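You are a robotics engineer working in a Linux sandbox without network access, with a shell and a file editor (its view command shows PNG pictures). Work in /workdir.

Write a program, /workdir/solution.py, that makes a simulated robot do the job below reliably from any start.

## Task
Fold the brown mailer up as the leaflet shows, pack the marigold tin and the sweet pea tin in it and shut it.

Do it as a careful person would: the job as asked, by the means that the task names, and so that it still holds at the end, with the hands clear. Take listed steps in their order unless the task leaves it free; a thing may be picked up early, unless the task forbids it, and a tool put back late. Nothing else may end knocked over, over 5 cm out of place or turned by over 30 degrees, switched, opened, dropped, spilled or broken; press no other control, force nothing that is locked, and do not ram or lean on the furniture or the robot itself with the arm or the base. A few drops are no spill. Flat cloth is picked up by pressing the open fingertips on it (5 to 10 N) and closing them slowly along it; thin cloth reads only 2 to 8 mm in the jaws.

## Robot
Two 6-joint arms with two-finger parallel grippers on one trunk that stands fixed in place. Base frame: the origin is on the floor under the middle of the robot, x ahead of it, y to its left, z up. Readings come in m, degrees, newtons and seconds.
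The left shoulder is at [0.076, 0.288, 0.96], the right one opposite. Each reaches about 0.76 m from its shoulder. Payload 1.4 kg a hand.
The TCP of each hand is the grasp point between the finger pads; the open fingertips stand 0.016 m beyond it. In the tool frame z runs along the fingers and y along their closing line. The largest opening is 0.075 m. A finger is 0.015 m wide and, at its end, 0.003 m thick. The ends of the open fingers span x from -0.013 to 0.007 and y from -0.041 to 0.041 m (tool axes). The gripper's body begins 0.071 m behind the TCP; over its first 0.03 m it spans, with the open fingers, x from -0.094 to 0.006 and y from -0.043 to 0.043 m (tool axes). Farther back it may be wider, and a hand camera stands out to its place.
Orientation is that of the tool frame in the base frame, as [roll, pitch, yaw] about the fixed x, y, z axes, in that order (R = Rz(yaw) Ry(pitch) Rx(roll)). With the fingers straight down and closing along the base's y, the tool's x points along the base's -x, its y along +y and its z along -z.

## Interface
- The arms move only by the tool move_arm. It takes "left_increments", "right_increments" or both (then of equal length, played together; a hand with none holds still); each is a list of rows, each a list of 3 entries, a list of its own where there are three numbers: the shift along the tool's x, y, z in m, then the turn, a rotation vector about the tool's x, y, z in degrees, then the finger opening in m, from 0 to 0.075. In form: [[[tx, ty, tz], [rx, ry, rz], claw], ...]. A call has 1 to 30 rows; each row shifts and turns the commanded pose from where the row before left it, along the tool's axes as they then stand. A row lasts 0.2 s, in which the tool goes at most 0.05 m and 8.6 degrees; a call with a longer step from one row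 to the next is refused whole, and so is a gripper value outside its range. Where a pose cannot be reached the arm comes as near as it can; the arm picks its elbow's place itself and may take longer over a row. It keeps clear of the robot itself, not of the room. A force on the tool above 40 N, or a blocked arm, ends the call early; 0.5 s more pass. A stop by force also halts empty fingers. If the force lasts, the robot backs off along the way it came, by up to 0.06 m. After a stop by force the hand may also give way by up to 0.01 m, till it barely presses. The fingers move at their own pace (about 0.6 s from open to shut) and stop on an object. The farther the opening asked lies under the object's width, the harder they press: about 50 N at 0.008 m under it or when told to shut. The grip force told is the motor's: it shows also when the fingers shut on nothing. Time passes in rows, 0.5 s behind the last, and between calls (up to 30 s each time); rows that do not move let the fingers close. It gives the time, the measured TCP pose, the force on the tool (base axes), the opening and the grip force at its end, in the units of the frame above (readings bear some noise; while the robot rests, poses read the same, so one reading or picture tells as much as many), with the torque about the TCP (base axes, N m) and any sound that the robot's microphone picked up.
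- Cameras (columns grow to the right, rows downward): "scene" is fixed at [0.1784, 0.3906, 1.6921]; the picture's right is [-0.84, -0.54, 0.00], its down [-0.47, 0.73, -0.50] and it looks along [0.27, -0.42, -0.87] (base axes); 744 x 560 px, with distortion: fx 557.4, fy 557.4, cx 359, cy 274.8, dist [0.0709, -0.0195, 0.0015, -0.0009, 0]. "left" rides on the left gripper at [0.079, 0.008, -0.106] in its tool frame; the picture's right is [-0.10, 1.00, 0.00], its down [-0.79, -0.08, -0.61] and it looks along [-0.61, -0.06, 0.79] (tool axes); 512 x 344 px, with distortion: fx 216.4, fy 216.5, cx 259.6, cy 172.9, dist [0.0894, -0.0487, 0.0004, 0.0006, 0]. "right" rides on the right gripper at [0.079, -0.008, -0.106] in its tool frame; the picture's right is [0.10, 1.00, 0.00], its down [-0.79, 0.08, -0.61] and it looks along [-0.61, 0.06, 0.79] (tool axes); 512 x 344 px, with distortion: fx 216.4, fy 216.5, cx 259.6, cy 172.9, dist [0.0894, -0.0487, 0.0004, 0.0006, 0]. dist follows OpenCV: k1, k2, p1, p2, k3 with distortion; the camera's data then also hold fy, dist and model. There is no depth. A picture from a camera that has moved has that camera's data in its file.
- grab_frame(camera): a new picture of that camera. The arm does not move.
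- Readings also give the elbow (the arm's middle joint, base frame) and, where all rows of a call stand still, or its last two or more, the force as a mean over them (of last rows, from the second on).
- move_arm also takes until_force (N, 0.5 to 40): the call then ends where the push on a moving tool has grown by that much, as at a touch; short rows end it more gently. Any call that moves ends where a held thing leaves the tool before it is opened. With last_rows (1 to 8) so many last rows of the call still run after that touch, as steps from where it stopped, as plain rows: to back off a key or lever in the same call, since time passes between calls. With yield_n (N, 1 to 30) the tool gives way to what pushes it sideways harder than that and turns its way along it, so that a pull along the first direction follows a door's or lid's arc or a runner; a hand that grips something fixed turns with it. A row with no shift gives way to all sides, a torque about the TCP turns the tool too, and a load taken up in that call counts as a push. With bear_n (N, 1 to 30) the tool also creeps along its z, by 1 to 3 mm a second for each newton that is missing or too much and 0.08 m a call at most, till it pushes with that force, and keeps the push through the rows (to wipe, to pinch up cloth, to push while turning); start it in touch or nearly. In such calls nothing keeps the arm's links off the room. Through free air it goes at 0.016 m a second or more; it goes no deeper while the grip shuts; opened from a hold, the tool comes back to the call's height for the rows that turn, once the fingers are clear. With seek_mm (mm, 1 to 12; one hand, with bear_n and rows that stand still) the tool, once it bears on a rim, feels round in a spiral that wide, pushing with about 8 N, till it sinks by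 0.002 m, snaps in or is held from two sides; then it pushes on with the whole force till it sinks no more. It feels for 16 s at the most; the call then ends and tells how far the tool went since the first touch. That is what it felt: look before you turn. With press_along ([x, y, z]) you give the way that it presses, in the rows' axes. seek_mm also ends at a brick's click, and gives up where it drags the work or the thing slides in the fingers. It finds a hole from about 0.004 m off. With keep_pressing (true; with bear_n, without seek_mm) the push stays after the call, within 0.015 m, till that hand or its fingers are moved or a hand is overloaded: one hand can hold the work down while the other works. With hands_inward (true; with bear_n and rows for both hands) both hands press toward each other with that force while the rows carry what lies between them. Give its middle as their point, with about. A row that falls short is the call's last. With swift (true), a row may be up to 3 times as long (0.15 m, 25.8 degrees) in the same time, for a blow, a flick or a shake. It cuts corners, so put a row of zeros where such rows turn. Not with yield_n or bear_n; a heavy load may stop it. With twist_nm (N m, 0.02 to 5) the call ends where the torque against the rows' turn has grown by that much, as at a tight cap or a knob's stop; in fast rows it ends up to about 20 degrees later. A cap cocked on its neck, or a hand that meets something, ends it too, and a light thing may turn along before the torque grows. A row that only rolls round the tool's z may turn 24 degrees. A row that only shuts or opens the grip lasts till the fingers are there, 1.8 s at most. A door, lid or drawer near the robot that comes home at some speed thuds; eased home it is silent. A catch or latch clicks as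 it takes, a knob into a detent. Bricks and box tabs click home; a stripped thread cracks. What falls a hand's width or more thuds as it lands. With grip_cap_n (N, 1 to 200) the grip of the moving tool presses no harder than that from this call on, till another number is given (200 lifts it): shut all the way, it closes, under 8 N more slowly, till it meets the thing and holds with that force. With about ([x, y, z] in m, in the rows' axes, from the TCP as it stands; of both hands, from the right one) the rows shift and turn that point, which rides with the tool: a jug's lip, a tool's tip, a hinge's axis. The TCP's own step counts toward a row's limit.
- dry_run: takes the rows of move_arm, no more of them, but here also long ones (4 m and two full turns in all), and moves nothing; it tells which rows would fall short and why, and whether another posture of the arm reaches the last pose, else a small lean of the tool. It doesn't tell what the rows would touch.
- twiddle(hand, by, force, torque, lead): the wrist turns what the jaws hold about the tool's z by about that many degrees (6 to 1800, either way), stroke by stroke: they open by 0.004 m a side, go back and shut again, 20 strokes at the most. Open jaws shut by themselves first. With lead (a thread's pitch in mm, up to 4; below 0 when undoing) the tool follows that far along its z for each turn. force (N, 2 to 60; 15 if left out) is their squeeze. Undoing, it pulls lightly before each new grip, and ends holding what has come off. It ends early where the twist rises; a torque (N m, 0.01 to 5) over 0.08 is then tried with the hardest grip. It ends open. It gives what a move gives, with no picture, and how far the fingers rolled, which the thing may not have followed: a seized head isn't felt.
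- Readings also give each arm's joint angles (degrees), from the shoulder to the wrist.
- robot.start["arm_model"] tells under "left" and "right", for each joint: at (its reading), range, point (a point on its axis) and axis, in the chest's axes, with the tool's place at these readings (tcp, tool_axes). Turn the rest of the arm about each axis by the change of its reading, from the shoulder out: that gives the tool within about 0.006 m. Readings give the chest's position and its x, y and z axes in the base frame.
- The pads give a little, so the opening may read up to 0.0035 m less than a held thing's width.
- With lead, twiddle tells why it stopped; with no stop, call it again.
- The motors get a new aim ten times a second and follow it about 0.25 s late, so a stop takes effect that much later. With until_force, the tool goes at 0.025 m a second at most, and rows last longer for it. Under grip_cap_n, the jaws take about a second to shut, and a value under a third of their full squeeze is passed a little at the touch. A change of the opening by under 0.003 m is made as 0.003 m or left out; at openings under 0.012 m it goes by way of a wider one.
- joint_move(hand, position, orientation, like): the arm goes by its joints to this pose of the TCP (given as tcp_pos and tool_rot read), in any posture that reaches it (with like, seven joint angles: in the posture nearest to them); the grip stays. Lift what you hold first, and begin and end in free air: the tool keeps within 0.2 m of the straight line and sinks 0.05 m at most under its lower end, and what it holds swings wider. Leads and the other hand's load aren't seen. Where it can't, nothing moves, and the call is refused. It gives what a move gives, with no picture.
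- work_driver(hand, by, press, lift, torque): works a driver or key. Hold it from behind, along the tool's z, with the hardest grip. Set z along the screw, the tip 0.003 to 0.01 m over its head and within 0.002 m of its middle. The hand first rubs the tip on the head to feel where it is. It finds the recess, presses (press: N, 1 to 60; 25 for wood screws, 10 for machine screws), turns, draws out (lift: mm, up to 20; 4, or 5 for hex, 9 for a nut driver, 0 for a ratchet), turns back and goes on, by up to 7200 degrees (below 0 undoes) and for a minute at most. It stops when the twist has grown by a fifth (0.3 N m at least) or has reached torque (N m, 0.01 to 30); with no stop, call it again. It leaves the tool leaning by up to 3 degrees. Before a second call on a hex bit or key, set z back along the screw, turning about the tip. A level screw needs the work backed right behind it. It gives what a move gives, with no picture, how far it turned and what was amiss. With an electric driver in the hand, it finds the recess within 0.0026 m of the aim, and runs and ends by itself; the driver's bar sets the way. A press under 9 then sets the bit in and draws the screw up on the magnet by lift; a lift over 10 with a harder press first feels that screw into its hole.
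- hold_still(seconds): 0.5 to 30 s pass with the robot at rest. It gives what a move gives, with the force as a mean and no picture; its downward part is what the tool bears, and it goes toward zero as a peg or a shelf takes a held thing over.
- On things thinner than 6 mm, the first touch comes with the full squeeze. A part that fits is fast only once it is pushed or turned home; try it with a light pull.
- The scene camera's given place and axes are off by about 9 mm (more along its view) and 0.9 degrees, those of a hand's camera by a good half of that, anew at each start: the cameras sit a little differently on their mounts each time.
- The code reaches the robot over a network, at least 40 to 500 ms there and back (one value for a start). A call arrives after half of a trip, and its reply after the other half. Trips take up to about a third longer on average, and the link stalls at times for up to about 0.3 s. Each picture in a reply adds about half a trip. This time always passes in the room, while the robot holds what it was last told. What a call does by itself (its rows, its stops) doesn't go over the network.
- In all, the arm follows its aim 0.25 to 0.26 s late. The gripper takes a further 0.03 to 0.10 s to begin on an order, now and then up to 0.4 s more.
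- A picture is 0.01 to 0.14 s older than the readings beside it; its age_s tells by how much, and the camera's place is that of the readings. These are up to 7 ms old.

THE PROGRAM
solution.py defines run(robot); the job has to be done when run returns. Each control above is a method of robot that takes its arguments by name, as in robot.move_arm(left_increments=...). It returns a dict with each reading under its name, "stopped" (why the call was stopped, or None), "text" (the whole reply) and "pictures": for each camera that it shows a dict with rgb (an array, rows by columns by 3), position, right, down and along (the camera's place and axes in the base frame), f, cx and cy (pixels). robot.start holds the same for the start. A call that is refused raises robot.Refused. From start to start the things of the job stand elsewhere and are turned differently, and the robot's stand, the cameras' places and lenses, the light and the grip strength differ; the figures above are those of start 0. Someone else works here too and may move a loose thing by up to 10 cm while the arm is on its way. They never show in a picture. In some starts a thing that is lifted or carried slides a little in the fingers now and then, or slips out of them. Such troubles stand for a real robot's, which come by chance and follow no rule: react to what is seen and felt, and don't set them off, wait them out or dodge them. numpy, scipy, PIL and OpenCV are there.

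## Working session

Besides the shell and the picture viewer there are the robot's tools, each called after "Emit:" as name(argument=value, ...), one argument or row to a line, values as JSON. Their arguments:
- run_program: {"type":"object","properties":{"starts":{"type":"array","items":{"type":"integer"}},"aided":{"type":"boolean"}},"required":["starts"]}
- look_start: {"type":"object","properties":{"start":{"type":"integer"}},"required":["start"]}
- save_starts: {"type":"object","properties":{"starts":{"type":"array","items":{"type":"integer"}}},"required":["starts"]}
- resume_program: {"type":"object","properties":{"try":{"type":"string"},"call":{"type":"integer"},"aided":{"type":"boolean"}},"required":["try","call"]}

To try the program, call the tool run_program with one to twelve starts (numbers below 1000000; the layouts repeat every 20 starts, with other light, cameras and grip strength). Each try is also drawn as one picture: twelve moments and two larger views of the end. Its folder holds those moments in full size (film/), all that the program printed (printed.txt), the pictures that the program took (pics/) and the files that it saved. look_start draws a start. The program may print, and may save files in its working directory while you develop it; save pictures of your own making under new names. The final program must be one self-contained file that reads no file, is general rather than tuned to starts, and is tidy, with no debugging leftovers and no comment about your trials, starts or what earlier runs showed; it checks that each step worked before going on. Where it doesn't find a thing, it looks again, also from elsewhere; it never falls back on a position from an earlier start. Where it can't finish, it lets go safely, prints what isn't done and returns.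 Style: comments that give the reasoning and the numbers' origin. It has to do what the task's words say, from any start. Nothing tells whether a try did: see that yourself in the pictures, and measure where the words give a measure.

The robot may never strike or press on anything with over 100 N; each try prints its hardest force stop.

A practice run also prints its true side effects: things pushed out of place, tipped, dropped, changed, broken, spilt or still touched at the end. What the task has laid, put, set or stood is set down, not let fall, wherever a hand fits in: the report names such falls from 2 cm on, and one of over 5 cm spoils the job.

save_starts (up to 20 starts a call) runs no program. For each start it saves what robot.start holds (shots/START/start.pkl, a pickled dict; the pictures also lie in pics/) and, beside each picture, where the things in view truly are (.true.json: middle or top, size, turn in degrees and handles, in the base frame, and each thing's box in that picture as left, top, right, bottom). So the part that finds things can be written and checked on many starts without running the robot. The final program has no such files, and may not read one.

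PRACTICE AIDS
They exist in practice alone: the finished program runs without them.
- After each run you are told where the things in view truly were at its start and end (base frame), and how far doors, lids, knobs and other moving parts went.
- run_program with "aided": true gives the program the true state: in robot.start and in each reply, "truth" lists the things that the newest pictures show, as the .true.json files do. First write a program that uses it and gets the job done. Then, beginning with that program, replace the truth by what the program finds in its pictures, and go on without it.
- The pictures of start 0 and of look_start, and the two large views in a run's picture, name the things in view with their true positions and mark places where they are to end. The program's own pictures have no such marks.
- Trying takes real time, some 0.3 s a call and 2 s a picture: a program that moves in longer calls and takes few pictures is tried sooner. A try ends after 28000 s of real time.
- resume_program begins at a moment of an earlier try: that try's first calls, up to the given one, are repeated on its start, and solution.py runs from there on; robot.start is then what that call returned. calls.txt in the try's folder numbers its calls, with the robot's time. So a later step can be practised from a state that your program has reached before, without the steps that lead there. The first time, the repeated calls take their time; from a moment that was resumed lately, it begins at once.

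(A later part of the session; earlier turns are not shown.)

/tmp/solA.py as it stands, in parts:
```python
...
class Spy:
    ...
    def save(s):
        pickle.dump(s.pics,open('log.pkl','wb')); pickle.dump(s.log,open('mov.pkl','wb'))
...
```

```bash
cd /workdir; ls src; wc -l src/*.py; cat src/g_strokes.py
```

```text
a_geom.py
a_hand.py
b_arm.py
c_model.py
d_cam.py
d_fit.py
e_flat.py
e_state.py
e_things.py
f_plan.py
g_strokes.py
h_bench.py
i_steps.py
l_watch.py
l_xsurvey.py
m_mover.py
n_job.py
o_run.py
pre.py
t1.py
t2.py
t3.py
x_dev.py
y_ck.py
z1.py
zpre2.txt
zpre3.txt
zwhy.txt
   117 src/a_geom.py
    93 src/a_hand.py
   327 src/b_arm.py
   116 src/c_model.py
    85 src/d_cam.py
   185 src/d_fit.py
    54 src/e_flat.py
    67 src/e_state.py
    92 src/e_things.py
   215 src/f_plan.py
   387 src/g_strokes.py
   177 src/h_bench.py
    99 src/i_steps.py
   109 src/l_watch.py
   181 src/l_xsurvey.py
   166 src/m_mover.py
   196 src/n_job.py
   163 src/o_run.py
    16 src/pre.py
    13 src/t1.py
    19 src/t2.py
    19 src/t3.py
    43 src/x_dev.py
     2 src/y_ck.py
    95 src/z1.py
  3036 total


# ---- The strokes ----

FRONT, BACK = -Y, Y
# The flaps that are prised off the table: a point of the free edge, the way out over it, and how far off the crease is.
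PRISED = {"left inner": ((-193, 0), -X, 50.3), "right inner": ((193, 0), X, 50.3),
          "front": ((25, -105.4), FRONT, 51.9), "tuck": ((0, 257), BACK, 47.2)}
HOOKED = 55     # a side flap whose two upper creases add up to more than this has been rolled over before


def side_of(name):
    return 1 if name.startswith("right") else -1


def tilted(out, tilt):
    return turn(np.cross(Z, out), tilt)


def blend(table, count):
    """Rows of numbers filled in evenly, `count` steps from each given row to the next."""
    table = np.array(table, float)
    return [row for a, b in zip(table, table[1:]) for row in np.linspace(a, b, count + 1)[1:]]


def prise_key(name, notches, reach, tilt, height=CARD, press=0, **more):
    """The jaws so many notches wider than a flap, the outer tip `reach` beyond its edge, tilted about the inner tip."""
    edge, out, length = PRISED[name]
    gap, swing = length + notches * NOTCH, tilted(out, tilt)
    pivot = vec(*edge, height) + (reach - gap - FINGER) * out
    return Key(pivot + swing @ out * (gap / 2 + FINGER), swing, gap, -press * Z, **more)


def prise_roll(name, notches):
    return [prise_key(name, notches, 0, -angle, press=16, angles={name: angle}) for angle in (5, 21, 37)]


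def prise_stroke(name):
    """Starts a flap that lies flat. One fingertip presses the card at the crease, the other stands on the table
    and is shut against the flap's edge; then the hand rolls about the crease and friction carries the edge up.
    From 37 degrees the flap sinks back to about 13. The hand lands 3 degrees tilted, as the outer tip stands lower."""
    key, up = partial(prise_key, name, 7), dict(angles={name: 14})
    return Stroke(leanings(PRISED[name][1], range(-24, 25, 6), 0.3), above=[key(7, 3, 45, touching=False)],
                  near=[key(7, 3, 10)], land=[key(7, 3, press=22)], roll=prise_roll(name, 0),
                  away=[key(19, -37, press=4, **up), key(19, -37, 12, **up), key(19, -18, 50, **up)])


def hold_stroke(spot, shifts):
    """Shut fingertips press the floor on the table, hard enough for some 7 N of friction."""
    above = [Key(spot + 75 * Z, touching=False)]
    return Stroke(pointings(range(0, 56, 11), shifts), above=above, near=[Key(spot + 10 * Z)],
                  press=[Key(spot), Key(spot + CARD * Z, force=-12 * Z)], away=[Key(spot + 10 * Z)] + above)


def wedge_runs(edge, out, depth=5):
    """Shut fingers, laid low, slide under an edge that has been prised up."""
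    key = lambda reach, height, **more: Key(edge + reach * out + (height + 2.4) * Z, tilted(out, WEDGE), **more)
    return dict(above=[key(16, 45, touching=False)], near=[key(12, 8), key(7, 0.5)], under=[key(-depth, 0.5)])


def wall_key(name, out, along, radius, angle, tilt, pushing=True, **others):
    """A fingertip on the outer face of the front or back wall."""
    angles = {name: angle, **others}
    point, way = on_panel(name, angles, along, out[1] * (53.5 + radius), FINGER)
    # The crease takes about 50 N mm to start and twice that when folded right over; past 140 degrees
    # the flat ears meet the side flaps and have to be bent back as well.
    torque = 45 + 0.35 * angle + 7.5 * max(angle - 138, 0)
    return Key(point, tilted(out, tilt), force=pushing * way * torque / radius, angles=angles)


def overfold_runs(name, out, along, radius, others=lambda angle: {}):
    """Card springs back by up to 66 degrees, so a wall that is to stand has to go to about 150."""
    def key(angle, pushing):
        lever = np.interp(angle, (72, 125), (radius, 41))
        return wall_key(name, out, along, lever, angle, 50, pushing, **others(angle))

    stands = {name: 91, **others(91), **{f"{side} {name} ear": -30 for side in ("left", "right")}}
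    back = [key(a, False) for a in np.linspace(155, 70, 9)]
    for left in back[-3:]:
        left.angles = stands
    clear = vec(along, 0, 0) + 90 * out
    return dict(over=[key(a, True) for a in np.linspace(72, 165, 13)], back=back,
                away=[Key(clear + h * Z, tilted(out, 50), angles=stands, touching=False) for h in (40, 70)])


def front_stroke():
    along = 25      # beside the notch
    rise = [wall_key("front", FRONT, along, *row) for row in blend([(47, 5, WEDGE), (46, 35, WEDGE), (42, 65, 50)], 4)]
    return Stroke(leanings(FRONT, range(-30, 31, 10)), **wedge_runs(vec(along, -105.4, 0), FRONT), rise=rise,
                  **overfold_runs("front", FRONT, along, 40))


def back_stroke():
    """The back wall has no free edge. So the fingertip lifts the tuck's edge, and slides down under lid and
    wall as these get steep enough to make room for the hand. It slides in a zigzag, which turns most of its friction
    sideways: dragging straight down, that would hold the wall down and fold the lid instead."""
    rise, sways = [], [0] * 5 + [15, -15] * 7 + [0]
    path = blend([(252, 0, 0, 12), (250, 16, 15, 15), (200, 24, 22, 12), (155, 46, 21, 12), (89, 66, 8, 12)], 5)
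    for u, (v, back, lid, tuck) in zip(sways, path):
        angles = dict(back=back, lid=lid, tuck=tuck)
        point, way = on_panel("tuck" if v > 209.8 else "lid" if v > 105.4 else "back", angles, u, v, FINGER)
        rise.append(Key(point, tilted(BACK, WEDGE), force=way * (60 + 0.35 * back) / (v - 53.5), angles=angles))
    # In the end the lid comes to lie on the hand that holds the floor, and gives a little there.
    lid = lambda angle: dict(lid=np.clip(132 - angle, -33, 6), tuck=np.clip(140 - angle, -14, 11))
    return Stroke(leanings(BACK, range(-30, 31, 10)), **wedge_runs(vec(0, 257, 0), BACK), rise=rise,
                  **overfold_runs("back", BACK, 0, 35, lid))


def ear_stroke(name, angles):
    """A fingertip sweeps the ear round its upright crease, and so far on that it springs back to square.

    It pushes low down, leans away from the ear and keeps the fingers' flare from its top edge: a push higher up would
    tip the wall in and jam the ear on the side flap. Behind, the hand has to come in under the lid's wing, and turns
    along to bring its wide side past it.
    """
    side, wall = side_of(name), -1 if "front" in name else 1

    def key(radius, angle, now, torque=0, height=None, **more):
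        turned = max(angle, 0)
        height = np.interp(angle, (-40, 0, 70, 150), (20, 8, 16, 22)) if height is None else height
        point, way = on_panel(name, {**angles, name: angle}, side * (83.4 + radius), wall * (53.5 + height), 5)
        heading, tilt = (17 - 0.43 * turned, 42 + 0.08 * turned) if wall > 0 else (0.3 * turned - 35, 33)
        swing = turn(Z, side * heading) @ tilted(side * X, tilt)
        return Key(point, swing, force=way * torque / radius, angles={name: now}, **more)

    rest = angles.get(name, 0)
    flare_away = [(grasp(jaws(turn(Z, -side * spin) @ (side * Y))), abs(spin - 30) / 10) for spin in (15, 30, 45)]
    return Stroke(leanings(side * X, range(-10, 11, 5), 0.2) if wall > 0 else flare_away,
                  above=[key(42, rest - 22, rest, height=72, touching=False)],
                  near=[key(40, rest - 22, rest, touching=False)],
                  over=[key(38, a, a + 10, 15 + 0.15 * a) for a in np.linspace(rest, 168, 15)],
                  back=[key(38, a, max(a + 10, 85)) for a in np.linspace(153, 55, 7)],
                  away=[key(55, 50, 85, height=h, touching=False) for h in (30, 75)])


def square_stroke(name, angles):
    """Folding the ears tips their wall outward, and they then stand too high for a side flap to roll over them.
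    So the jaws take one of them by its faces, and turn it with the wall till it stands on the floor."""
    out, now = FRONT if name == "front" else BACK, min(angles[name], 88)

    def key(angle, height=28, gap=CARD, press=0, **more):
        swing = tilted(out, 90 - angle)
        return Key(53.5 * out + swing @ (height * Z - 27 * out), swing, gap, -press * Z, {name: min(angle, 90)}, **more)

    # Toward the ear's tip, the hand has more room by the lid.
    spots = lambda further: [u * X - further * (out + 0.4 * Z) for u in (-84, 84)]
    grasps = [(G, cost + further / 4) for further in (0, 6, 12)
              for G, cost in leanings(X, range(-64, 65, 4), 0.1, spots(further))]
    return Stroke(grasps, above=[key(now, 75, 30, touching=False)], near=[key(now, gap=30)], shut=[key(now)],
                  right=[key(angle, press=3) for angle in np.linspace(now, 95, 5)[1:]],
                  away=[key(90, height, 30, touching=height < 50) for height in (28, 75)])


def side_angles(side, outer, top, inner):
    """Once a side flap is upright, it holds the ears square, and they hold the front and back wall."""
    held = dict.fromkeys(("front", "back", f"{side} front ear", f"{side} back ear"), 90) if outer >= 90 else {}
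    return {**held, f"{side} outer": min(outer, 90), f"{side} top": top, f"{side} inner": inner}


def flap_key(side, radius, outer, top, inner, tilt, gap=0, off=0, **more):
    """The inner fingertip on the side flap's last panel, or `off` it."""
    out, angles = side_of(side) * X, side_angles(side, outer, top, inner)
    point, way = on_panel(f"{side} inner", {**angles, f"{side} outer": outer}, out[0] * (142.7 + radius), 0, 1.2 + off)
    swing, force = tilted(out, tilt), (off == 0) * way * (35 + 0.25 * inner) / radius
    return Key(point + swing @ out * (gap + FINGER) / 2, swing, gap, force, angles, **more)


def side_grasps(side):
    return leanings(side_of(side) * X, range(-48, 49, 6), 0.1, [(0, v, 0) for v in (-20, -10, 0, 10, 20)])


def flap_stroke(side):
    """Raises the side flap until the outer wall stands against the ears. Let go, it sinks back to about 50 degrees."""
    out, sunk = side_of(side) * X, (50, 14, 14)
    rise = blend([(41, 0, 0, 12, WEDGE), (41, 25, 6, 17, WEDGE), (41, 60, 16, 26, 45), (38, 95, 30, 30, 30)], 5)
    return Stroke(side_grasps(side), **wedge_runs(193 * out, out, 9), rise=[flap_key(side, *row) for row in rise],
                  back=[flap_key(side, *row, off=2) for row in blend([rise[-1], (35, *sunk, 35)], 5)],
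                  away=[flap_key(side, r, *sunk, 35, off=25, touching=False) for r in (35, 60)])


def upright(side, angles):
    """Whether a side stands, with its inner wall hanging down inside the box."""
    outer, top, inner = (angles.get(f"{side} {part}", 0) for part in ("outer", "top", "inner"))
    return outer > 80 and outer + top + inner > 235


def roll_stroke(side, angles):
    """The inner of two open fingers rolls the flap over the ears. The jaws come down astride the wall, which takes
    the inner wall down. Shut lightly and slid down the wall, they drag its tabs into the floor's slots.

    A flap that has been rolled before and has sprung out again stays hooked. Then the outer finger raises the wall.
    If the side stands and only its tabs have missed their slots, the jaws come straight down.
    """
    out, (outer, top, inner) = side_of(side) * X, (angles[f"{side} {part}"] for part in ("outer", "top", "inner"))

    def astride(height, gap, top, inner, down=0):
        """The outer finger lies along the wall's outer face, at u = 86.5."""
        folds = side_angles(side, 90, top, inner)
        return Key((86.5 - gap / 2) * out + height * Z, gap=gap, force=-down * Z, angles=folds)

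    def propping(outer, tilt, gap, hook, back=0, **more):
        """The outer fingertip on the outer wall, or drawn `back` from it."""
        swing, folds = tilted(out, tilt), side_angles(side, outer, hook / 2, hook / 2)
        point, way = on_panel(f"{side} outer", folds, out[0] * 126, 0, 1.2 + (back > 0) * 6)
        middle = point + swing @ (back * Z - (gap + FINGER) / 2 * out)
        return Key(middle, swing, gap, (back == 0) * 2 * way, folds, **more)

    if upright(side, angles):
        first = dict(above=[Key(66.5 * out + 105 * Z, gap=40, touching=False)],
                     near=[astride(65, 40, top, inner)], over=[astride(50, 40, top, inner)])
    elif top + inner < HOOKED:
        now = min(outer, 88), top, inner
        over = blend([(14, *now, 30), (18, 92, 28, 24, 20), (27, 92, 50, 40, 5), (36, 92, 62, 48, 0)], 5)
        first = dict(above=[flap_key(side, 70, *now, 30, 46, 25, touching=False)],
                     near=[flap_key(side, 14, *now, 30, 46, 18, touching=False)],
                     over=[flap_key(side, *row, 46) for row in over])
    else:
        now, hook = min(outer, 88), partial(max, top + inner)
        over = blend([(now, WEDGE, 75, hook(0)), (90, WEDGE, 75, hook(0)), (90, 48, 50, hook(62)),
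                      (90, 28, 42, hook(82)), (90, 8, 39, hook(106))], 4)
        first = dict(above=[propping(now, WEDGE, 75, hook(0), 55, touching=False)],
                     near=[propping(now, WEDGE, 75, hook(0), 1)], over=[propping(*row) for row in over])
    done = side_angles(side, 90, 90, 90)
    return Stroke(side_grasps(side), **first,
                  down=[astride(32, 40, 66, 62, 2), astride(15, 37, 74, 70, 2)],
                  shut=[astride(h, gap, 94 - 0.55 * gap, 94.5 - 0.65 * gap)
                        for h, gap in ((15, 27), (24, 17), (27, 7))],
                  home=[astride(h, 6.5, 90, 90, down) for h, down in ((25, 5), (21, 9))],
                  away=[Key(83.3 * out + h * Z, gap=30, angles=done, touching=h < 50) for h in (22, 75)])


def home_stroke(side):
    """Shut fingertips, set with their width across a side wall, press on its top."""
    key = lambda height, **more: Key(vec(83.3 * side_of(side), 0, 53.5 + height), **more)
    grasps = leanings(BACK, range(-24, 25, 8), 0.3, [(0, v, 0) for v in (-20, -10, 0)])
    return Stroke(grasps, above=[key(50, touching=False)], near=[key(8)], press=[key(1), key(0, force=-18 * Z)],
                  away=[key(8), key(50, touching=False)])


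def wing_stroke(side, angles):
    """The front one of two open fingers sweeps the wing round, low down so that the lid does not fold instead.
    Then the other finger is behind the lid, and the jaws fold the wing right over."""
    name, sign, lid = f"{side} wing", side_of(side), angles["lid"]

    def key(fold, radius, gap, give=0, height=44, off=0, **more):
        folds = {"back": 90, "lid": lid + give, name: fold}
        point, way = on_panel(name, folds, sign * (78 + radius), 105.4 + height, 1.5 + off)
        force = (off == 0 and fold < 135) * way * (35 + 0.2 * fold) / radius
        return Key(point + (gap + FINGER) / 2 * BACK, gap=gap, force=force, angles=folds, **more)

    rest = angles.get(name, 0)
    give = np.interp(rest, (0, 35), (24, 14))      # the lid yields by some 25 degrees before a fresh crease does
    sweep = blend([(rest, 28, 48, 0, 36), (max(rest, 35), 31, 50, give, 40), (max(rest, 65), 32, 52, give - 2, 45),
                   (100, 31, 52, give / 3, 46), (125, 29, 44, 0, 44)], 3)
    shut = [key(fold, 28, gap) for fold, gap in ((140, 22), (160, 12), (172, 6))]
    away = [Key(vec(sign * u, 40, w), gap=70, angles={name: 95}, touching=u < 120)
            for u, w in ((62, 92), (100, 105), (135, 135))]
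    above, near = (key(rest, 28, 48, 0, 36, 18, touching=False) for _ in range(2))
    above.frame[:3, 3] += 40 * sign * X + 30 * Z
    return Stroke(leanings(BACK, [sign * lean for lean in range(-80, -49, 5)], 0), above=[above], near=[near],
                  sweep=[key(*row) for row in sweep], shut=shut, away=away)


def tuck_stroke(angles, bent, rest):
    """The jaws take the tuck by its faces. That lets them set the folds of back wall, lid and tuck all at once:
    first to `bent`, then to about where these will spring back to."""
    def key(back, lid, tuck, radius=31, gap=CARD, **more):
        folds = dict(back=back, lid=lid, tuck=tuck)
        T = panel_poses(folds)["tuck"]
        return Key(apply(T, (0, 209.8 + radius, CARD / 2)), T[:3, :3] @ turn(X, -90), gap, angles=folds, **more)

    now = angles["back"], angles["lid"], angles["tuck"]
    return Stroke(leanings(Y, range(-60, 61, 10), 0.05, [(u, 0, 0) for u in (-40, 0, 40)]),
                  above=[key(*now, 80, gap=55, touching=False)], near=[key(*now, gap=55)], shut=[key(*now)],
                  bend=[key(*row) for row in blend([now, bent], 10)],
                  back=[key(*row) for row in blend([bent, rest], 5)],
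                  away=[key(*rest, r, gap=40, touching=r < 50) for r in (31, 80)])


def tin_stroke(spot, grasps, opening, lift):
    """Down to a tin's place and up again, with the fingertips at half its height."""
    key = lambda height: Key(spot + (TIN_HEIGHT / 2 + height) * Z, gap=opening, touching=False)
    return Stroke(grasps, above=[key(lift)], near=[key(30), key(12)], down=[key(0)], away=[key(0), key(30), key(lift)])


def tin_grasp(lean):
    """The pads' middles, 6 mm behind the tips, lie on the tin's axis."""
    R = jaws(Y, 0, lean)
    return grasp(R, 6 * R[:, 2] * [1, 1, 0])


def all_round(G, cost=0, pitch=10):
    return [(pose(0 * Z, turn(Z, way)) @ G, cost) for way in range(0, 360, pitch)]


def pick_stroke(tin, box, grasps):
    return tin_stroke(apply(inverse(box), tin.place[:3, 3] + (tin.height - TIN_HEIGHT) * Z), grasps, 75, 50)


def tuck_key(lid, tuck, spare=6, off=0, **more):
    """The front finger on the tuck's outer face, or `off` it; the other one is `spare` over the lid."""
    folds, gap, radius = dict(back=90, lid=lid, tuck=tuck), 40, 33
    point, way = on_panel("tuck", folds, 0, 209.8 + radius, 1 + off)
    swing = tilted(FRONT, np.degrees(np.arcsin((radius * sin(tuck) + spare) / gap)) + lid - 90)
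    push = (off == 0) * np.clip(0.045 * (tuck - 55), 0, 2.6)
    # Past a right angle that push tends to open the lid; the other finger, 55 mm from the hinge, makes up for it.
    down = (tuck > 90) * max(45 - push * (radius + 104.4 * cos(tuck)), 0) / 55
    force = push * way + down * on_panel("lid", folds, 0, 0)[1]
    return Key(point + swing @ BACK * gap / 2, swing, gap, force, folds, **more)


def lower_stroke(angles):
    """Folds the lid half down, so that it springs back to about 25 degrees and leaves room for a hand behind it."""
    def key(lid, tuck, off=0, **more):
        point = on_panel("tuck", dict(back=90, lid=lid, tuck=tuck), 0, 209.8 + 34, FINGER + off)[0]
        return Key(point, tilted(FRONT, 0.3 * (lid + tuck) - 14), angles=dict(lid=lid, tuck=tuck), **more)

    lid, tuck = angles["lid"], angles["tuck"]
    return Stroke(leanings(FRONT, range(-40, 41, 10), 0.1), above=[key(lid, tuck, 40, touching=False)],
                  near=[key(lid, tuck, 12, touching=False)],
                  draw=[key(*row) for row in blend([(lid, tuck), (58, tuck + 12)], 10)],
                  away=[key(a, tuck, off) for a, off in ((50, 2), (38, 2), (25, 4), (25, 45))])


def lid_stroke(angles):
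    """The front one of two open fingers bends the tuck in while the other keeps the lid from rising. Once the tuck
    is inside, the front finger rises over the wall and lets it go, and the finger on top presses the lid home.

    At first the lid has to give way faster than the tuck, or the fingertip would slip toward the crease. The tuck's
    edge clears the front wall from a bend of 102 degrees on; 130 is aimed at, as each mm of play costs two.
    """
    def on_top(lid, tilt, gap, down, off=0, **more):
        folds, swing = dict(back=90, lid=lid, tuck=min(180 - lid, 105)), tilted(FRONT, tilt)
        point = on_panel("lid", folds, 0, 160, off)[0]
        return Key(point + swing @ FRONT * gap / 2, swing, gap, -down * Z, folds, **more)

    lid, tuck = angles["lid"], angles["tuck"]
    low = min(lid + 22, 53)
    bend = blend([(lid, tuck, 6), (low, tuck + 13, 5), (low + 2, max(tuck + 20, 85), 3), (low + 3, 130, 1)], 4)
    return Stroke(leanings(FRONT, range(-40, 41, 10), 0.1), above=[tuck_key(lid, tuck, off=40, touching=False)],
                  near=[tuck_key(lid, tuck, off=12, touching=False)], bend=[tuck_key(*row) for row in bend],
                  sink=[tuck_key(*row) for row in blend([bend[-1], (72, 130, 1)], 4)],
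                  press=[on_top(72, 12, 46, 1.5), on_top(72, 3, 66, 1.5), on_top(82, 1, 66, 3), on_top(91, 0, 66, 6)],
                  away=[on_top(90, 0, 66, 0, off, touching=off < 50) for off in (0, 10, 60)])


def stop_stroke():
    """Shut fingertips stand against the back wall, so that the box cannot slide away from a push on the tuck.
    They had better nudge it than leave a gap, since the other hand takes its aim afterward."""
    key = lambda off, height, **more: Key(vec(0, 54.3 + off, height), **more)
    clear = [key(15, 35, touching=False), key(30, 70, touching=False)]
    return Stroke(pointings(range(11, 67, 11)), above=clear[1:], near=clear[:1], press=[key(-1.5, 38)], away=clear)


def carry_stroke(way, grasps, point, swing=np.eye(3)):
    """The jaws take standing card by its faces, and slide the box along `way`, its poses in its present frame."""
    def key(height, moved=np.eye(4), gap=CARD, **more):
        return Key(point + height * swing[:, 2], swing, gap, moved=moved, **more)

    return Stroke(grasps, above=[key(55, gap=40, touching=False)], near=[key(0, gap=40)], shut=[key(0)],
                  slide=[key(3, T) for T in way[:-1]] + [key(0, way[-1])],
                  away=[key(height, way[-1], gap=30, touching=height == 0) for height in (0, 55)])


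def wall_carry(way, sides):
    """By the front wall, or by a finished side wall. With a way that goes nowhere the jaws just hold the box."""
    grasps = leanings(FRONT, range(-50, 51, 10), 0.1, [(u, -54, 0) for u in (-45, -25, 25, 45)])
    grasps += leanings(X, range(-50, 51, 10), 0.1, [(u, v, 0) for u in (-83, 83) for v in (-25, 0)]) * sides
    return carry_stroke(way, grasps, 27 * Z)


def tuck_carry(way, angles):
    """By the tuck, while the lid stands up. The empty box is so light that the creases below hardly give."""
    T = panel_poses(angles)["tuck"]
    grasps = leanings(Y, range(-50, 51, 10), 0.1, [(u, 0, 0) for u in (-30, 0, 30)])
    return carry_stroke(way, grasps, apply(T, (0, 232, CARD / 2)), T[:3, :3] @ turn(X, -90))


def drag_stroke(way, spot, press=12, tilts=(0, 12, 24)):
    """Shut fingertips press the flat blank at a spot, and draw that along `way`, the blank's poses in its present
    frame. The hand does not turn along. The card's friction on the table is some 0.45 of the press."""
    key = lambda height, moved=np.eye(4), **more: Key(spot + height * Z, moved[:3, :3].T, moved=moved, **more)
    moves = np.diff([apply(T, spot) for T in [np.eye(4), *way]], axis=0)
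    slide = [key(CARD, T, force=press * (0.45 * move / max(np.linalg.norm(move), 2) - Z))
             for T, move in zip(way, moves)]
    return Stroke(pointings(tilts), above=[key(60, touching=False)], near=[key(10)],
                  press=[key(CARD, force=-press * Z)], slide=slide, away=[key(h, way[-1]) for h in (CARD, 10, 60)])
```

```bash
cd /workdir; cat src/n_job.py; cat src/t3.py; cat src/c_model.py
```

```text
# ---- Folding and packing ----


class Folder(Mover):
    """How each stroke is played."""

    def __init__(self, robot):
        super().__init__(robot)
        self.clicked = set()        # the sides whose tabs have been heard to go home

    @contextmanager
    def listening(self, side, arm):
        """Notes a click, however the moves end; gives a function that tells whether there has been one yet."""
        before = arm.clicks
        try:
            yield lambda: arm.clicks > before
        finally:
            if arm.clicks > before:
                self.clicked.add(side)

    def prise(self, name, grip):
        """As the jaws close, the inner tip draws the card against the outer one, and then sticks and slips by turns.
        The roll has to begin while it sticks, and before it has got far onto the flap, which it would hold down."""
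        grip.play("near", step=20, free=True)
        grip.arm.settle()
        grip.play("land", step=3)
        tilt = 3
        for notches in range(6, -2, -1):
            grip.play([prise_key(name, notches, max(0, (notches - 5) * NOTCH), tilt, press=22)], step=3)
            tilt += np.clip(0.2 * (grip.arm.grip - 7), -0.6, 0.6)       # at about 7 N, both tips bear alike
            if notches <= 1 and grip.arm.grip >= 8:
                break
        grip.play(prise_roll(name, notches), swing=5.5)
        grip.play("away", step=8)

    def wedge(self, grip):
        grip.play("near", step=15, free=True)
        grip.arm.settle()
        grip.play("under", step=3)

    def overfold(self, grip, beyond):
        grip.play("over")
        grip.insist("over", beyond)
        grip.play("back")
        grip.play("away", step=12)

    def raise_wall(self, grip):
        """The fingertip may catch at the lid's crease, and from there would fold the lid instead.
        It takes up to 8 N toward the wall's foot to get it past, and a sway helps."""
        self.wedge(grip)
        grip.play("rise")
        key = grip.stroke.runs["rise"][-1]
        down = unit(np.cross(key.force, X * key.force[1]))
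        for more in (3, 6, 9):
            if grip.lag(key)[2] < -7:
                grip.play([key.varied(u * X, more * down) for u in (12, -12, 0)])
        if grip.lag(key)[2] < -14:
            raise Trouble("the fingertip does not slide down the wall")
        self.overfold(grip, 4)      # under 7 N the arm bends by about that much, which its readings do not show

    def fold_ear(self, grip):
        grip.play("near", step=15, free=True)
        grip.arm.settle()
        self.overfold(grip, 3)

    def square_wall(self, grip):
        grip.take_hold()
        grip.play("right")
        grip.let_go()

    def raise_flap(self, grip):
        self.wedge(grip)
        grip.play("rise")
        grip.play("back")
        grip.play("away", step=12)

    def roll_flap(self, side, grip):
        """The pads' friction drags the tabs home. Where a light squeeze gives too little, a harder one follows."""
        grip.play("near", step=15, free=True)
        grip.play("over")
        grip.play("down", step=4)
        with self.listening(side, grip.arm) as clicked:
            for squeeze in (4, 10, 16):
                grip.play("shut")
                grip.pinch("shut", squeeze)
                for key in grip.stroke.runs["home"]:
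                    if not clicked():
                        grip.play([key.varied(0 * Z, -1.2 * squeeze * Z)])      # two pads, at a friction of about 0.6
                grip.play(grip.stroke.runs["away"][:1])
                grip.loosen()
                if clicked():
                    break
            grip.play("away", step=10)

    def press_home(self, side, grip):
        grip.play("near", step=15, free=True)
        grip.arm.settle()
        with self.listening(side, grip.arm):
            grip.play("press", step=3)
            grip.let_go()

    def fold_wing(self, grip):
        grip.play("near", step=15, free=True)
        grip.arm.settle()
        grip.play("sweep")
        grip.play("shut")
        grip.pinch("shut", 50)
        grip.let_go()

    def bend_tuck(self, grip):
        grip.play("near", step=15, free=True)
        grip.pinch("shut", 15)
        grip.play("bend", step=10, swing=7)
        grip.play("back", step=10, swing=7)
        grip.let_go()

    def packing(self, name, angles):
        """The step that puts a tin down: at one end of the box, or well beside the tin that is already there."""
        beside = [-np.sign(u) * np.clip(68 - abs(u), 36, 47) for u, _, _ in self.packed.values()]
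        return Packing(angles, name, (beside[0] if beside else 72 * TINS.index(name) - 36, -3), self)

    def reach_for(self, name, put):
        """Brings the open hand over a tin, and follows it if the hand's camera shows it elsewhere."""
        step = self.packing(name, self.angles)
        grip = lambda G: Grip(self, put.arm, pick_stroke(self.things[name], self.box, [(G, 0)]), G)
        for _ in range(3):
            G = step.pick(put, self.box, self)[1]
            if G is None:
                raise Trouble(f"the {name} is out of reach")
            grip(G).come()
            before = self.things.pop(name).place[:3, 3]
            now = self.note_tin(name, self.look(put.arm.hand), before[:2], 120)
            if now is None or name in self.packed:
                break
            if np.linalg.norm(now - before) < 12:
                return grip(G)
        raise Trouble(f"the {name} is not where it was")

    def set_down(self, grip):
        grip.play("near", step=10)
        grip.arm.settle()
        grip.play("down", step=3)
        if not self.holds_tin(grip.arm):
            raise Trouble("the tin has slipped out")
        grip.arm.load = np.zeros((0, 3))
        grip.let_go()

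    def holds_tin(self, arm):
        """Jaws that a tin has left take a second to show it."""
        arm.read(self.robot.hold_still(seconds=1))
        return 2 * TIN_RADIUS - 12 < arm.gap < 2 * TIN_RADIUS + 5

    def pack(self, name, put):
        arm, pick = put.arm, self.reach_for(name, put)
        pick.play("near", step=15, free=True)
        arm.settle()
        pick.play("down")
        pick.pinch("down", 25)
        tin = self.things.pop(name)
        if not self.holds_tin(arm):
            pick.let_go()
            raise Trouble(f"the {name} was missed")
        arm.load = apply(inverse(arm.pose()) @ tin.place, ring(TIN_RADIUS, tin.height - TIN_HEIGHT))
        try:
            pick.play([pick.stroke.runs["down"][-1].varied(15 * Z)])
            put.pinching = True
            put.come()
            self.aim_at_box(put)
            self.set_down(put)
        except Trouble:
            if len(arm.load) and self.holds_tin(arm):
                pick.come()
                self.set_down(pick)
            elif len(arm.load):
                arm.load, self.dropped[name] = np.zeros((0, 3)), arm.pose()[:2, 3]
            raise
        self.packed[name] = put.stroke.keys[0].frame[:3, 3]     # as felt, unless the picture tells otherwise
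        self.note_tin(name, self.look(arm.hand), self.box[:2, 3], 120)

    def lower_lid(self, grip):
        grip.play("near", step=15, free=True)
        grip.play("draw")
        grip.play("away")

    def shut_lid(self, grip):
        """The tuck's spring holds the soft arm back, which is made up for before the tuck goes down behind the wall."""
        grip.play("near", step=15, free=True)
        grip.arm.settle()
        grip.play("bend", step=5)
        key = grip.stroke.runs["bend"][-1]
        more = np.clip(grip.lag(key) @ BACK - 3, 0, 8) * BACK
        grip.play([onward.varied(more) for onward in [key, key, *grip.stroke.runs["sink"]]], step=5)
        grip.play("press", step=4)
        grip.play("away", step=12)
import sys; OUT=sys.stdout
N=('left outer','left top','left inner','front','back','left front ear','left back ear','lid')
def report(B,grip,tag):
    R=B.robot; fresh=set()
    for c in('scene',grip.arm.hand,grip.arm.partner.hand): snap(R,c); fresh|=set(R.now)
    box,A=B.true(); T=inverse(grip.box)@grip.arm.pose()
    print(tag,*['%s%.0f%s'%(short(n),A[n],'' if TN[n] in fresh else '?') for n in N],'tip',ints(apply(T,16*Z)),'F',ints(grip.box[:3,:3].T@grip.arm.force),'g%.0f/%.0f'%(grip.arm.gap,grip.arm.grip),'c%d'%grip.arm.clicks,file=OUT)
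def setup(B):
    R=B.robot; snap(R,'scene'); B.K=B.box@inverse(R.box())
    def work(grip):
        grip.play("near", step=15, free=True); report(B,grip,'near')
        ks=grip.stroke.runs['over']
        for k in range(0,len(ks),3): grip.play(ks[k:k+3]); report(B,grip,'over')
        for key in grip.stroke.runs['down']: grip.play([key],step=4); report(B,grip,'down')
        for key in grip.stroke.runs['shut']: grip.play([key]); report(B,grip,'shut')
        grip.pinch('shut',4); report(B,grip,'pinch')
        for key in grip.stroke.runs['home']: grip.play([key.varied(0*Z,-4.8*Z)]); report(B,grip,'home')
        raise KeyboardInterrupt
    k=[t.name for t in B.tasks].index('roll the left flap in'); B.tasks[k]=B.tasks[k]._replace(work=work)


# ---- The mailer's model ----

TABLE = 740.0       # height of the table top
CARD = 1.6          # thickness of the card
TIN_RADIUS, TIN_HEIGHT, BOARD = 26.5, 26.0, 11.0     # the tins, and the thickness of the board under them


def placed(x, y, yaw):
    return pose(vec(x, y, TABLE), turn(Z, yaw))


def placement(T):
    return vec(T[0, 3], T[1, 3], angle_of(T[0, 0], T[1, 0]))


def turned_near(place, other):
    """The same place, with its yaw counted so that it is within half a turn of the other's."""
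    return place - 360 * np.round((place - other)[..., 2:] / 360) * Z


def haul(place, other):
    """How far apart two places of the box are; a degree counts as 3 mm."""
    return np.linalg.norm((turned_near(place, other) - other) * [1, 1, 3], axis=-1)


def mirrored(outline):
    return [(-u, v) for u, v in outline[::-1]]


def blank_panels():
    """Name -> (parent, a point of the crease, the crease's axis, outline), all in the flat blank.

    The box's frame has u along the long side (to the right, seen from the front), v from the front
    toward the lid and w up; its origin is on the table under the middle of the floor.
    """
    notch = [(11 * cos(a), -105.4 + 11 * sin(a)) for a in range(180, -1, -36)]
    tuck = [(73.6, 209.8), (73.4, 238), (68.6, 250.5), (57, 257.4)]
    panels = {
        "floor": (None, None, None, [(-85.7, -53.5), (85.7, -53.5), (85.7, 53.5), (-85.7, 53.5)]),
        "front": ("floor", (0, -53.5), -X, [(83.4, -105.4), (83.4, -53.5), (-83.4, -53.5), (-83.4, -105.4)] + notch),
        "back": ("floor", (0, 53.5), X, [(-83.4, 53.5), (83.4, 53.5), (83.4, 105.4), (-83.4, 105.4)]),
        "lid": ("back", (0, 105.4), X, [(-78, 105.4), (78, 105.4), (78, 209.8), (-78, 209.8)]),
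        "tuck": ("lid", (0, 209.8), X, tuck + mirrored(tuck)),
    }
    ear = [(83.4, 55.3), (132.8, 55.3), (132.8, 88.3), (109.6, 102), (83.4, 104.4)]
    wing = [(78, 108), (85, 110), (95, 115.5), (107.3, 128.3), (121.7, 152.5), (121.7, 190.7), (78, 206.2)]
    inner = [(142.7, 51.3), (193.3, 48.4), (193.3, 38.5), (195.1, 36.5), (195.1, 20), (193.3, 18)]
    right = {
        "back ear": ("back", 83.4, ear),
        "front ear": ("front", 83.4, [(u, -v) for u, v in ear[::-1]]),
        "outer": ("floor", 85.7, [(85.7, -54.2), (137.8, -54.2), (137.8, 54.2), (85.7, 54.2)]),
        "top": ("{} outer", 137.8, [(137.8, -53), (142.7, -52), (142.7, 52), (137.8, 53)]),
        "inner": ("{} top", 142.7, [(u, -v) for u, v in inner] + inner[::-1]),
        "wing": ("lid", 78, wing),
    }
    for side, sign in (("right", 1), ("left", -1)):
        for name, (parent, u, outline) in right.items():
            panels[f"{side} {name}"] = (parent.format(side), (sign * u, 0), -sign * Y,
                                        outline if sign > 0 else mirrored(outline))
    return panels


PANELS = blank_panels()


def panel_poses(angles):
    """Where each panel's part of the flat blank is taken by these fold angles (missing ones are flat)."""
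    poses = {}
    for name, (parent, point, axis, _) in PANELS.items():
        if parent is None:
            poses[name] = np.eye(4)
        else:
            R, p = turn(axis, angles.get(name, 0)), vec(*point, CARD / 2)
            poses[name] = poses[parent] @ pose(p - R @ p, R)
    return poses


def corners(name):
    outline = np.array(PANELS[name][3], float)
    return np.c_[outline, np.full(len(outline), CARD / 2)]


def along_rim(name, pitch):
    rim = corners(name)
    return np.vstack([np.linspace(a, b, int(np.linalg.norm(b - a) / pitch) + 1, endpoint=False)
                      for a, b in zip(rim, np.roll(rim, -1, 0))])


def all_over(name):
    rim = corners(name)[:, :2].astype(np.float32)
    inside = [(u, v, CARD / 2) for u, v in product(*(np.arange(min(c) + 4, max(c), 9) for c in rim.T))
              if cv2.pointPolygonTest(rim, (float(u), float(v)), False) > 0]
    return np.vstack([along_rim(name, 6), np.reshape(inside, (-1, 3))])


RIMS = {name: along_rim(name, 18) for name in PANELS}
GRIDS = {name: all_over(name) for name in PANELS}


def card_points(angles, points=GRIDS):
    return np.vstack([apply(T, points[name]) for name, T in panel_poses(angles).items()])


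def thinned(points, pitch=5):
    return points[np.unique(np.round(points / pitch) @ vec(1, 1e3, 1e6), return_index=True)[1]]


FLAT = thinned(card_points({}), 22)


def on_panel(name, angles, u, v, off=0):
    """A point `off` the panel's outer face, and the way in which a push there folds it."""
    T = panel_poses(angles)[name]
    return apply(T, (u, v, -off)), T[:3, 2]
```

```bash
cd /workdir; cat runs/093*/out.txt | tail -60; ls runs/093*; ls runs/093*/pics | head -30
```

```text
calls.txt
ev.pkl
film
film.png
log.pkl
mov.pkl
out.txt
pics
printed.txt
solution.py
states.pkl
story.txt
617_scene.json
617_scene.png
618_scene.json
618_scene.png
620_right.json
620_right.png
624_left.json
624_left.png
626_scene.json
626_scene.png
627_left.json
627_left.png
628_right.json
628_right.png
630_scene.json
630_scene.png
631_left.json
631_left.png
632_right.json
632_right.png
634_scene.json
634_scene.png
635_left.json
635_left.png
636_right.json
636_right.png
638_scene.json
638_scene.png
639_left.json
639_left.png
```

```bash
cd /workdir; cat runs/093/printed.txt 2>/dev/null | tail -40; ls -d runs/09*; tail -30 runs/093*/printed.txt; ls runs/093*/pics | tail -12
```

```text
runs/090_start80
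runs/090_start81
runs/090_start82
runs/090_start83
runs/090_start84
runs/090_start85
runs/090_start86
runs/090_start87
runs/090_start90
runs/090_start93
runs/090_start96
runs/090_start97
runs/091_start101
runs/091_start102
runs/091_start108
runs/091_start109
runs/091_start111
runs/091_start112
runs/091_start114
runs/091_start115
runs/091_start116
runs/091_start117
runs/091_start118
runs/091_start119
runs/092_start117
runs/093_start117
near lo45 lt3 li24 f88 b88 lfe88 lbe88 l-0 tip -172,-20,42 F -1,0,2 g46/0 c0
over lo85 lt3 li25 f88 b88 lfe89 lbe89? l-0 tip -110,-25,64 F -3,2,-2 g46/0 c0
over lo90 lt16 li51 f88 b88 lfe90 lbe89? l-0 tip -91,-24,62 F -3,3,-1 g46/0 c0
over lo90 lt30 li57 f88 b88 lfe90 lbe89? l-0? tip -84,-23,59 F -2,-3,3 g46/0 c0
over lo90 lt38 li64 f88 b88 lfe90 lbe89? l-0 tip -77,-22,54 F -2,-3,2 g46/0 c0
over lo90 lt41 li72 f88 b88 lfe90 lbe89? l-0 tip -72,-21,47 F -1,-3,2 g46/0 c0
down lo90 lt42 li84 f88 b88 lfe90 lbe89? l-0 tip -66,-21,35 F -0,2,2 g40/0 c0
down lo90 lt40 li102 f88 b88 lfe90 lbe89? l-0 tip -68,-22,19 F -1,-0,3 g37/0 c0
shut lo90 lt37 li115 f88 b88 lfe90 lbe89? l-0 tip -72,-21,18 F 1,5,-3 g27/1 c0
shut lo90 lt36 li127 f88 b88 lfe90 lbe89? l-0 tip -77,-23,25 F 1,1,-4 g16/1 c0
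shut lo90 lt51 li127 f88 b88 lfe90 lbe89? l-0 tip -81,-23,27 F 1,3,-8 g7/6 c0
pinch lo90 lt53 li126 f88 b88 lfe90 lbe89? l-0 tip -81,-23,27 F 1,2,0 g6/4 c0
home lo90 lt55 li124 f88 b88 lfe90 lbe89? l-0 tip -81,-26,23 F 1,1,5 g6/3 c0
home lo90 lt55 li124 f88 b88 lfe90 lbe89? l-0 tip -82,-28,16 F 1,-0,7 g6/4 c0
halted 623 calls, cpu 3 again: {'plif': 2} help 0
675_scene.json
675_scene.png
676_left.json
676_left.png
677_right.json
677_right.png
679_scene.json
679_scene.png
680_left.json
680_left.png
681_right.json
681_right.png
```

```bash
cd /workdir; python3 -c "
from PIL import Image
import glob
fs=['runs/093_start117/pics/679_scene.png','runs/093_start117/pics/680_left.png','runs/093_start117/pics/681_right.png']
ims=[Image.open(f).convert('RGB') for f in fs]
W=Image.new('RGB',(744+512,688))
W.paste(ims[0],(0,0));W.paste(ims[1],(744,0));W.paste(ims[2],(744,344));W.save('/tmp/a.png')
"; ls runs/093_start117/film; cat runs/093_start117/pics/679_scene.json | head -c 600
```

```text
00_1476s.png
01_1477s.png
02_1495s.png
03_1501s.png
04_1504s.png
05_1508s.png
06_1510s.png
07_1514s.png
08_1516s.png
09_1521s.png
10_1524s.png
11_1527s.png
{"position": [-0.021, 0.6434, 1.3491], "right": [-0.797, -0.604, 0.0], "down": [-0.36, 0.475, -0.8029], "along": [0.485, -0.6399, -0.5961], "f": 630.1, "cx": 359.0, "cy": 274.8, "fy": 630.1, "dist": [0.0709, -0.0195, 0.0015, -0.0009, 0], "model": "radial", "age_s": 0.079}
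```

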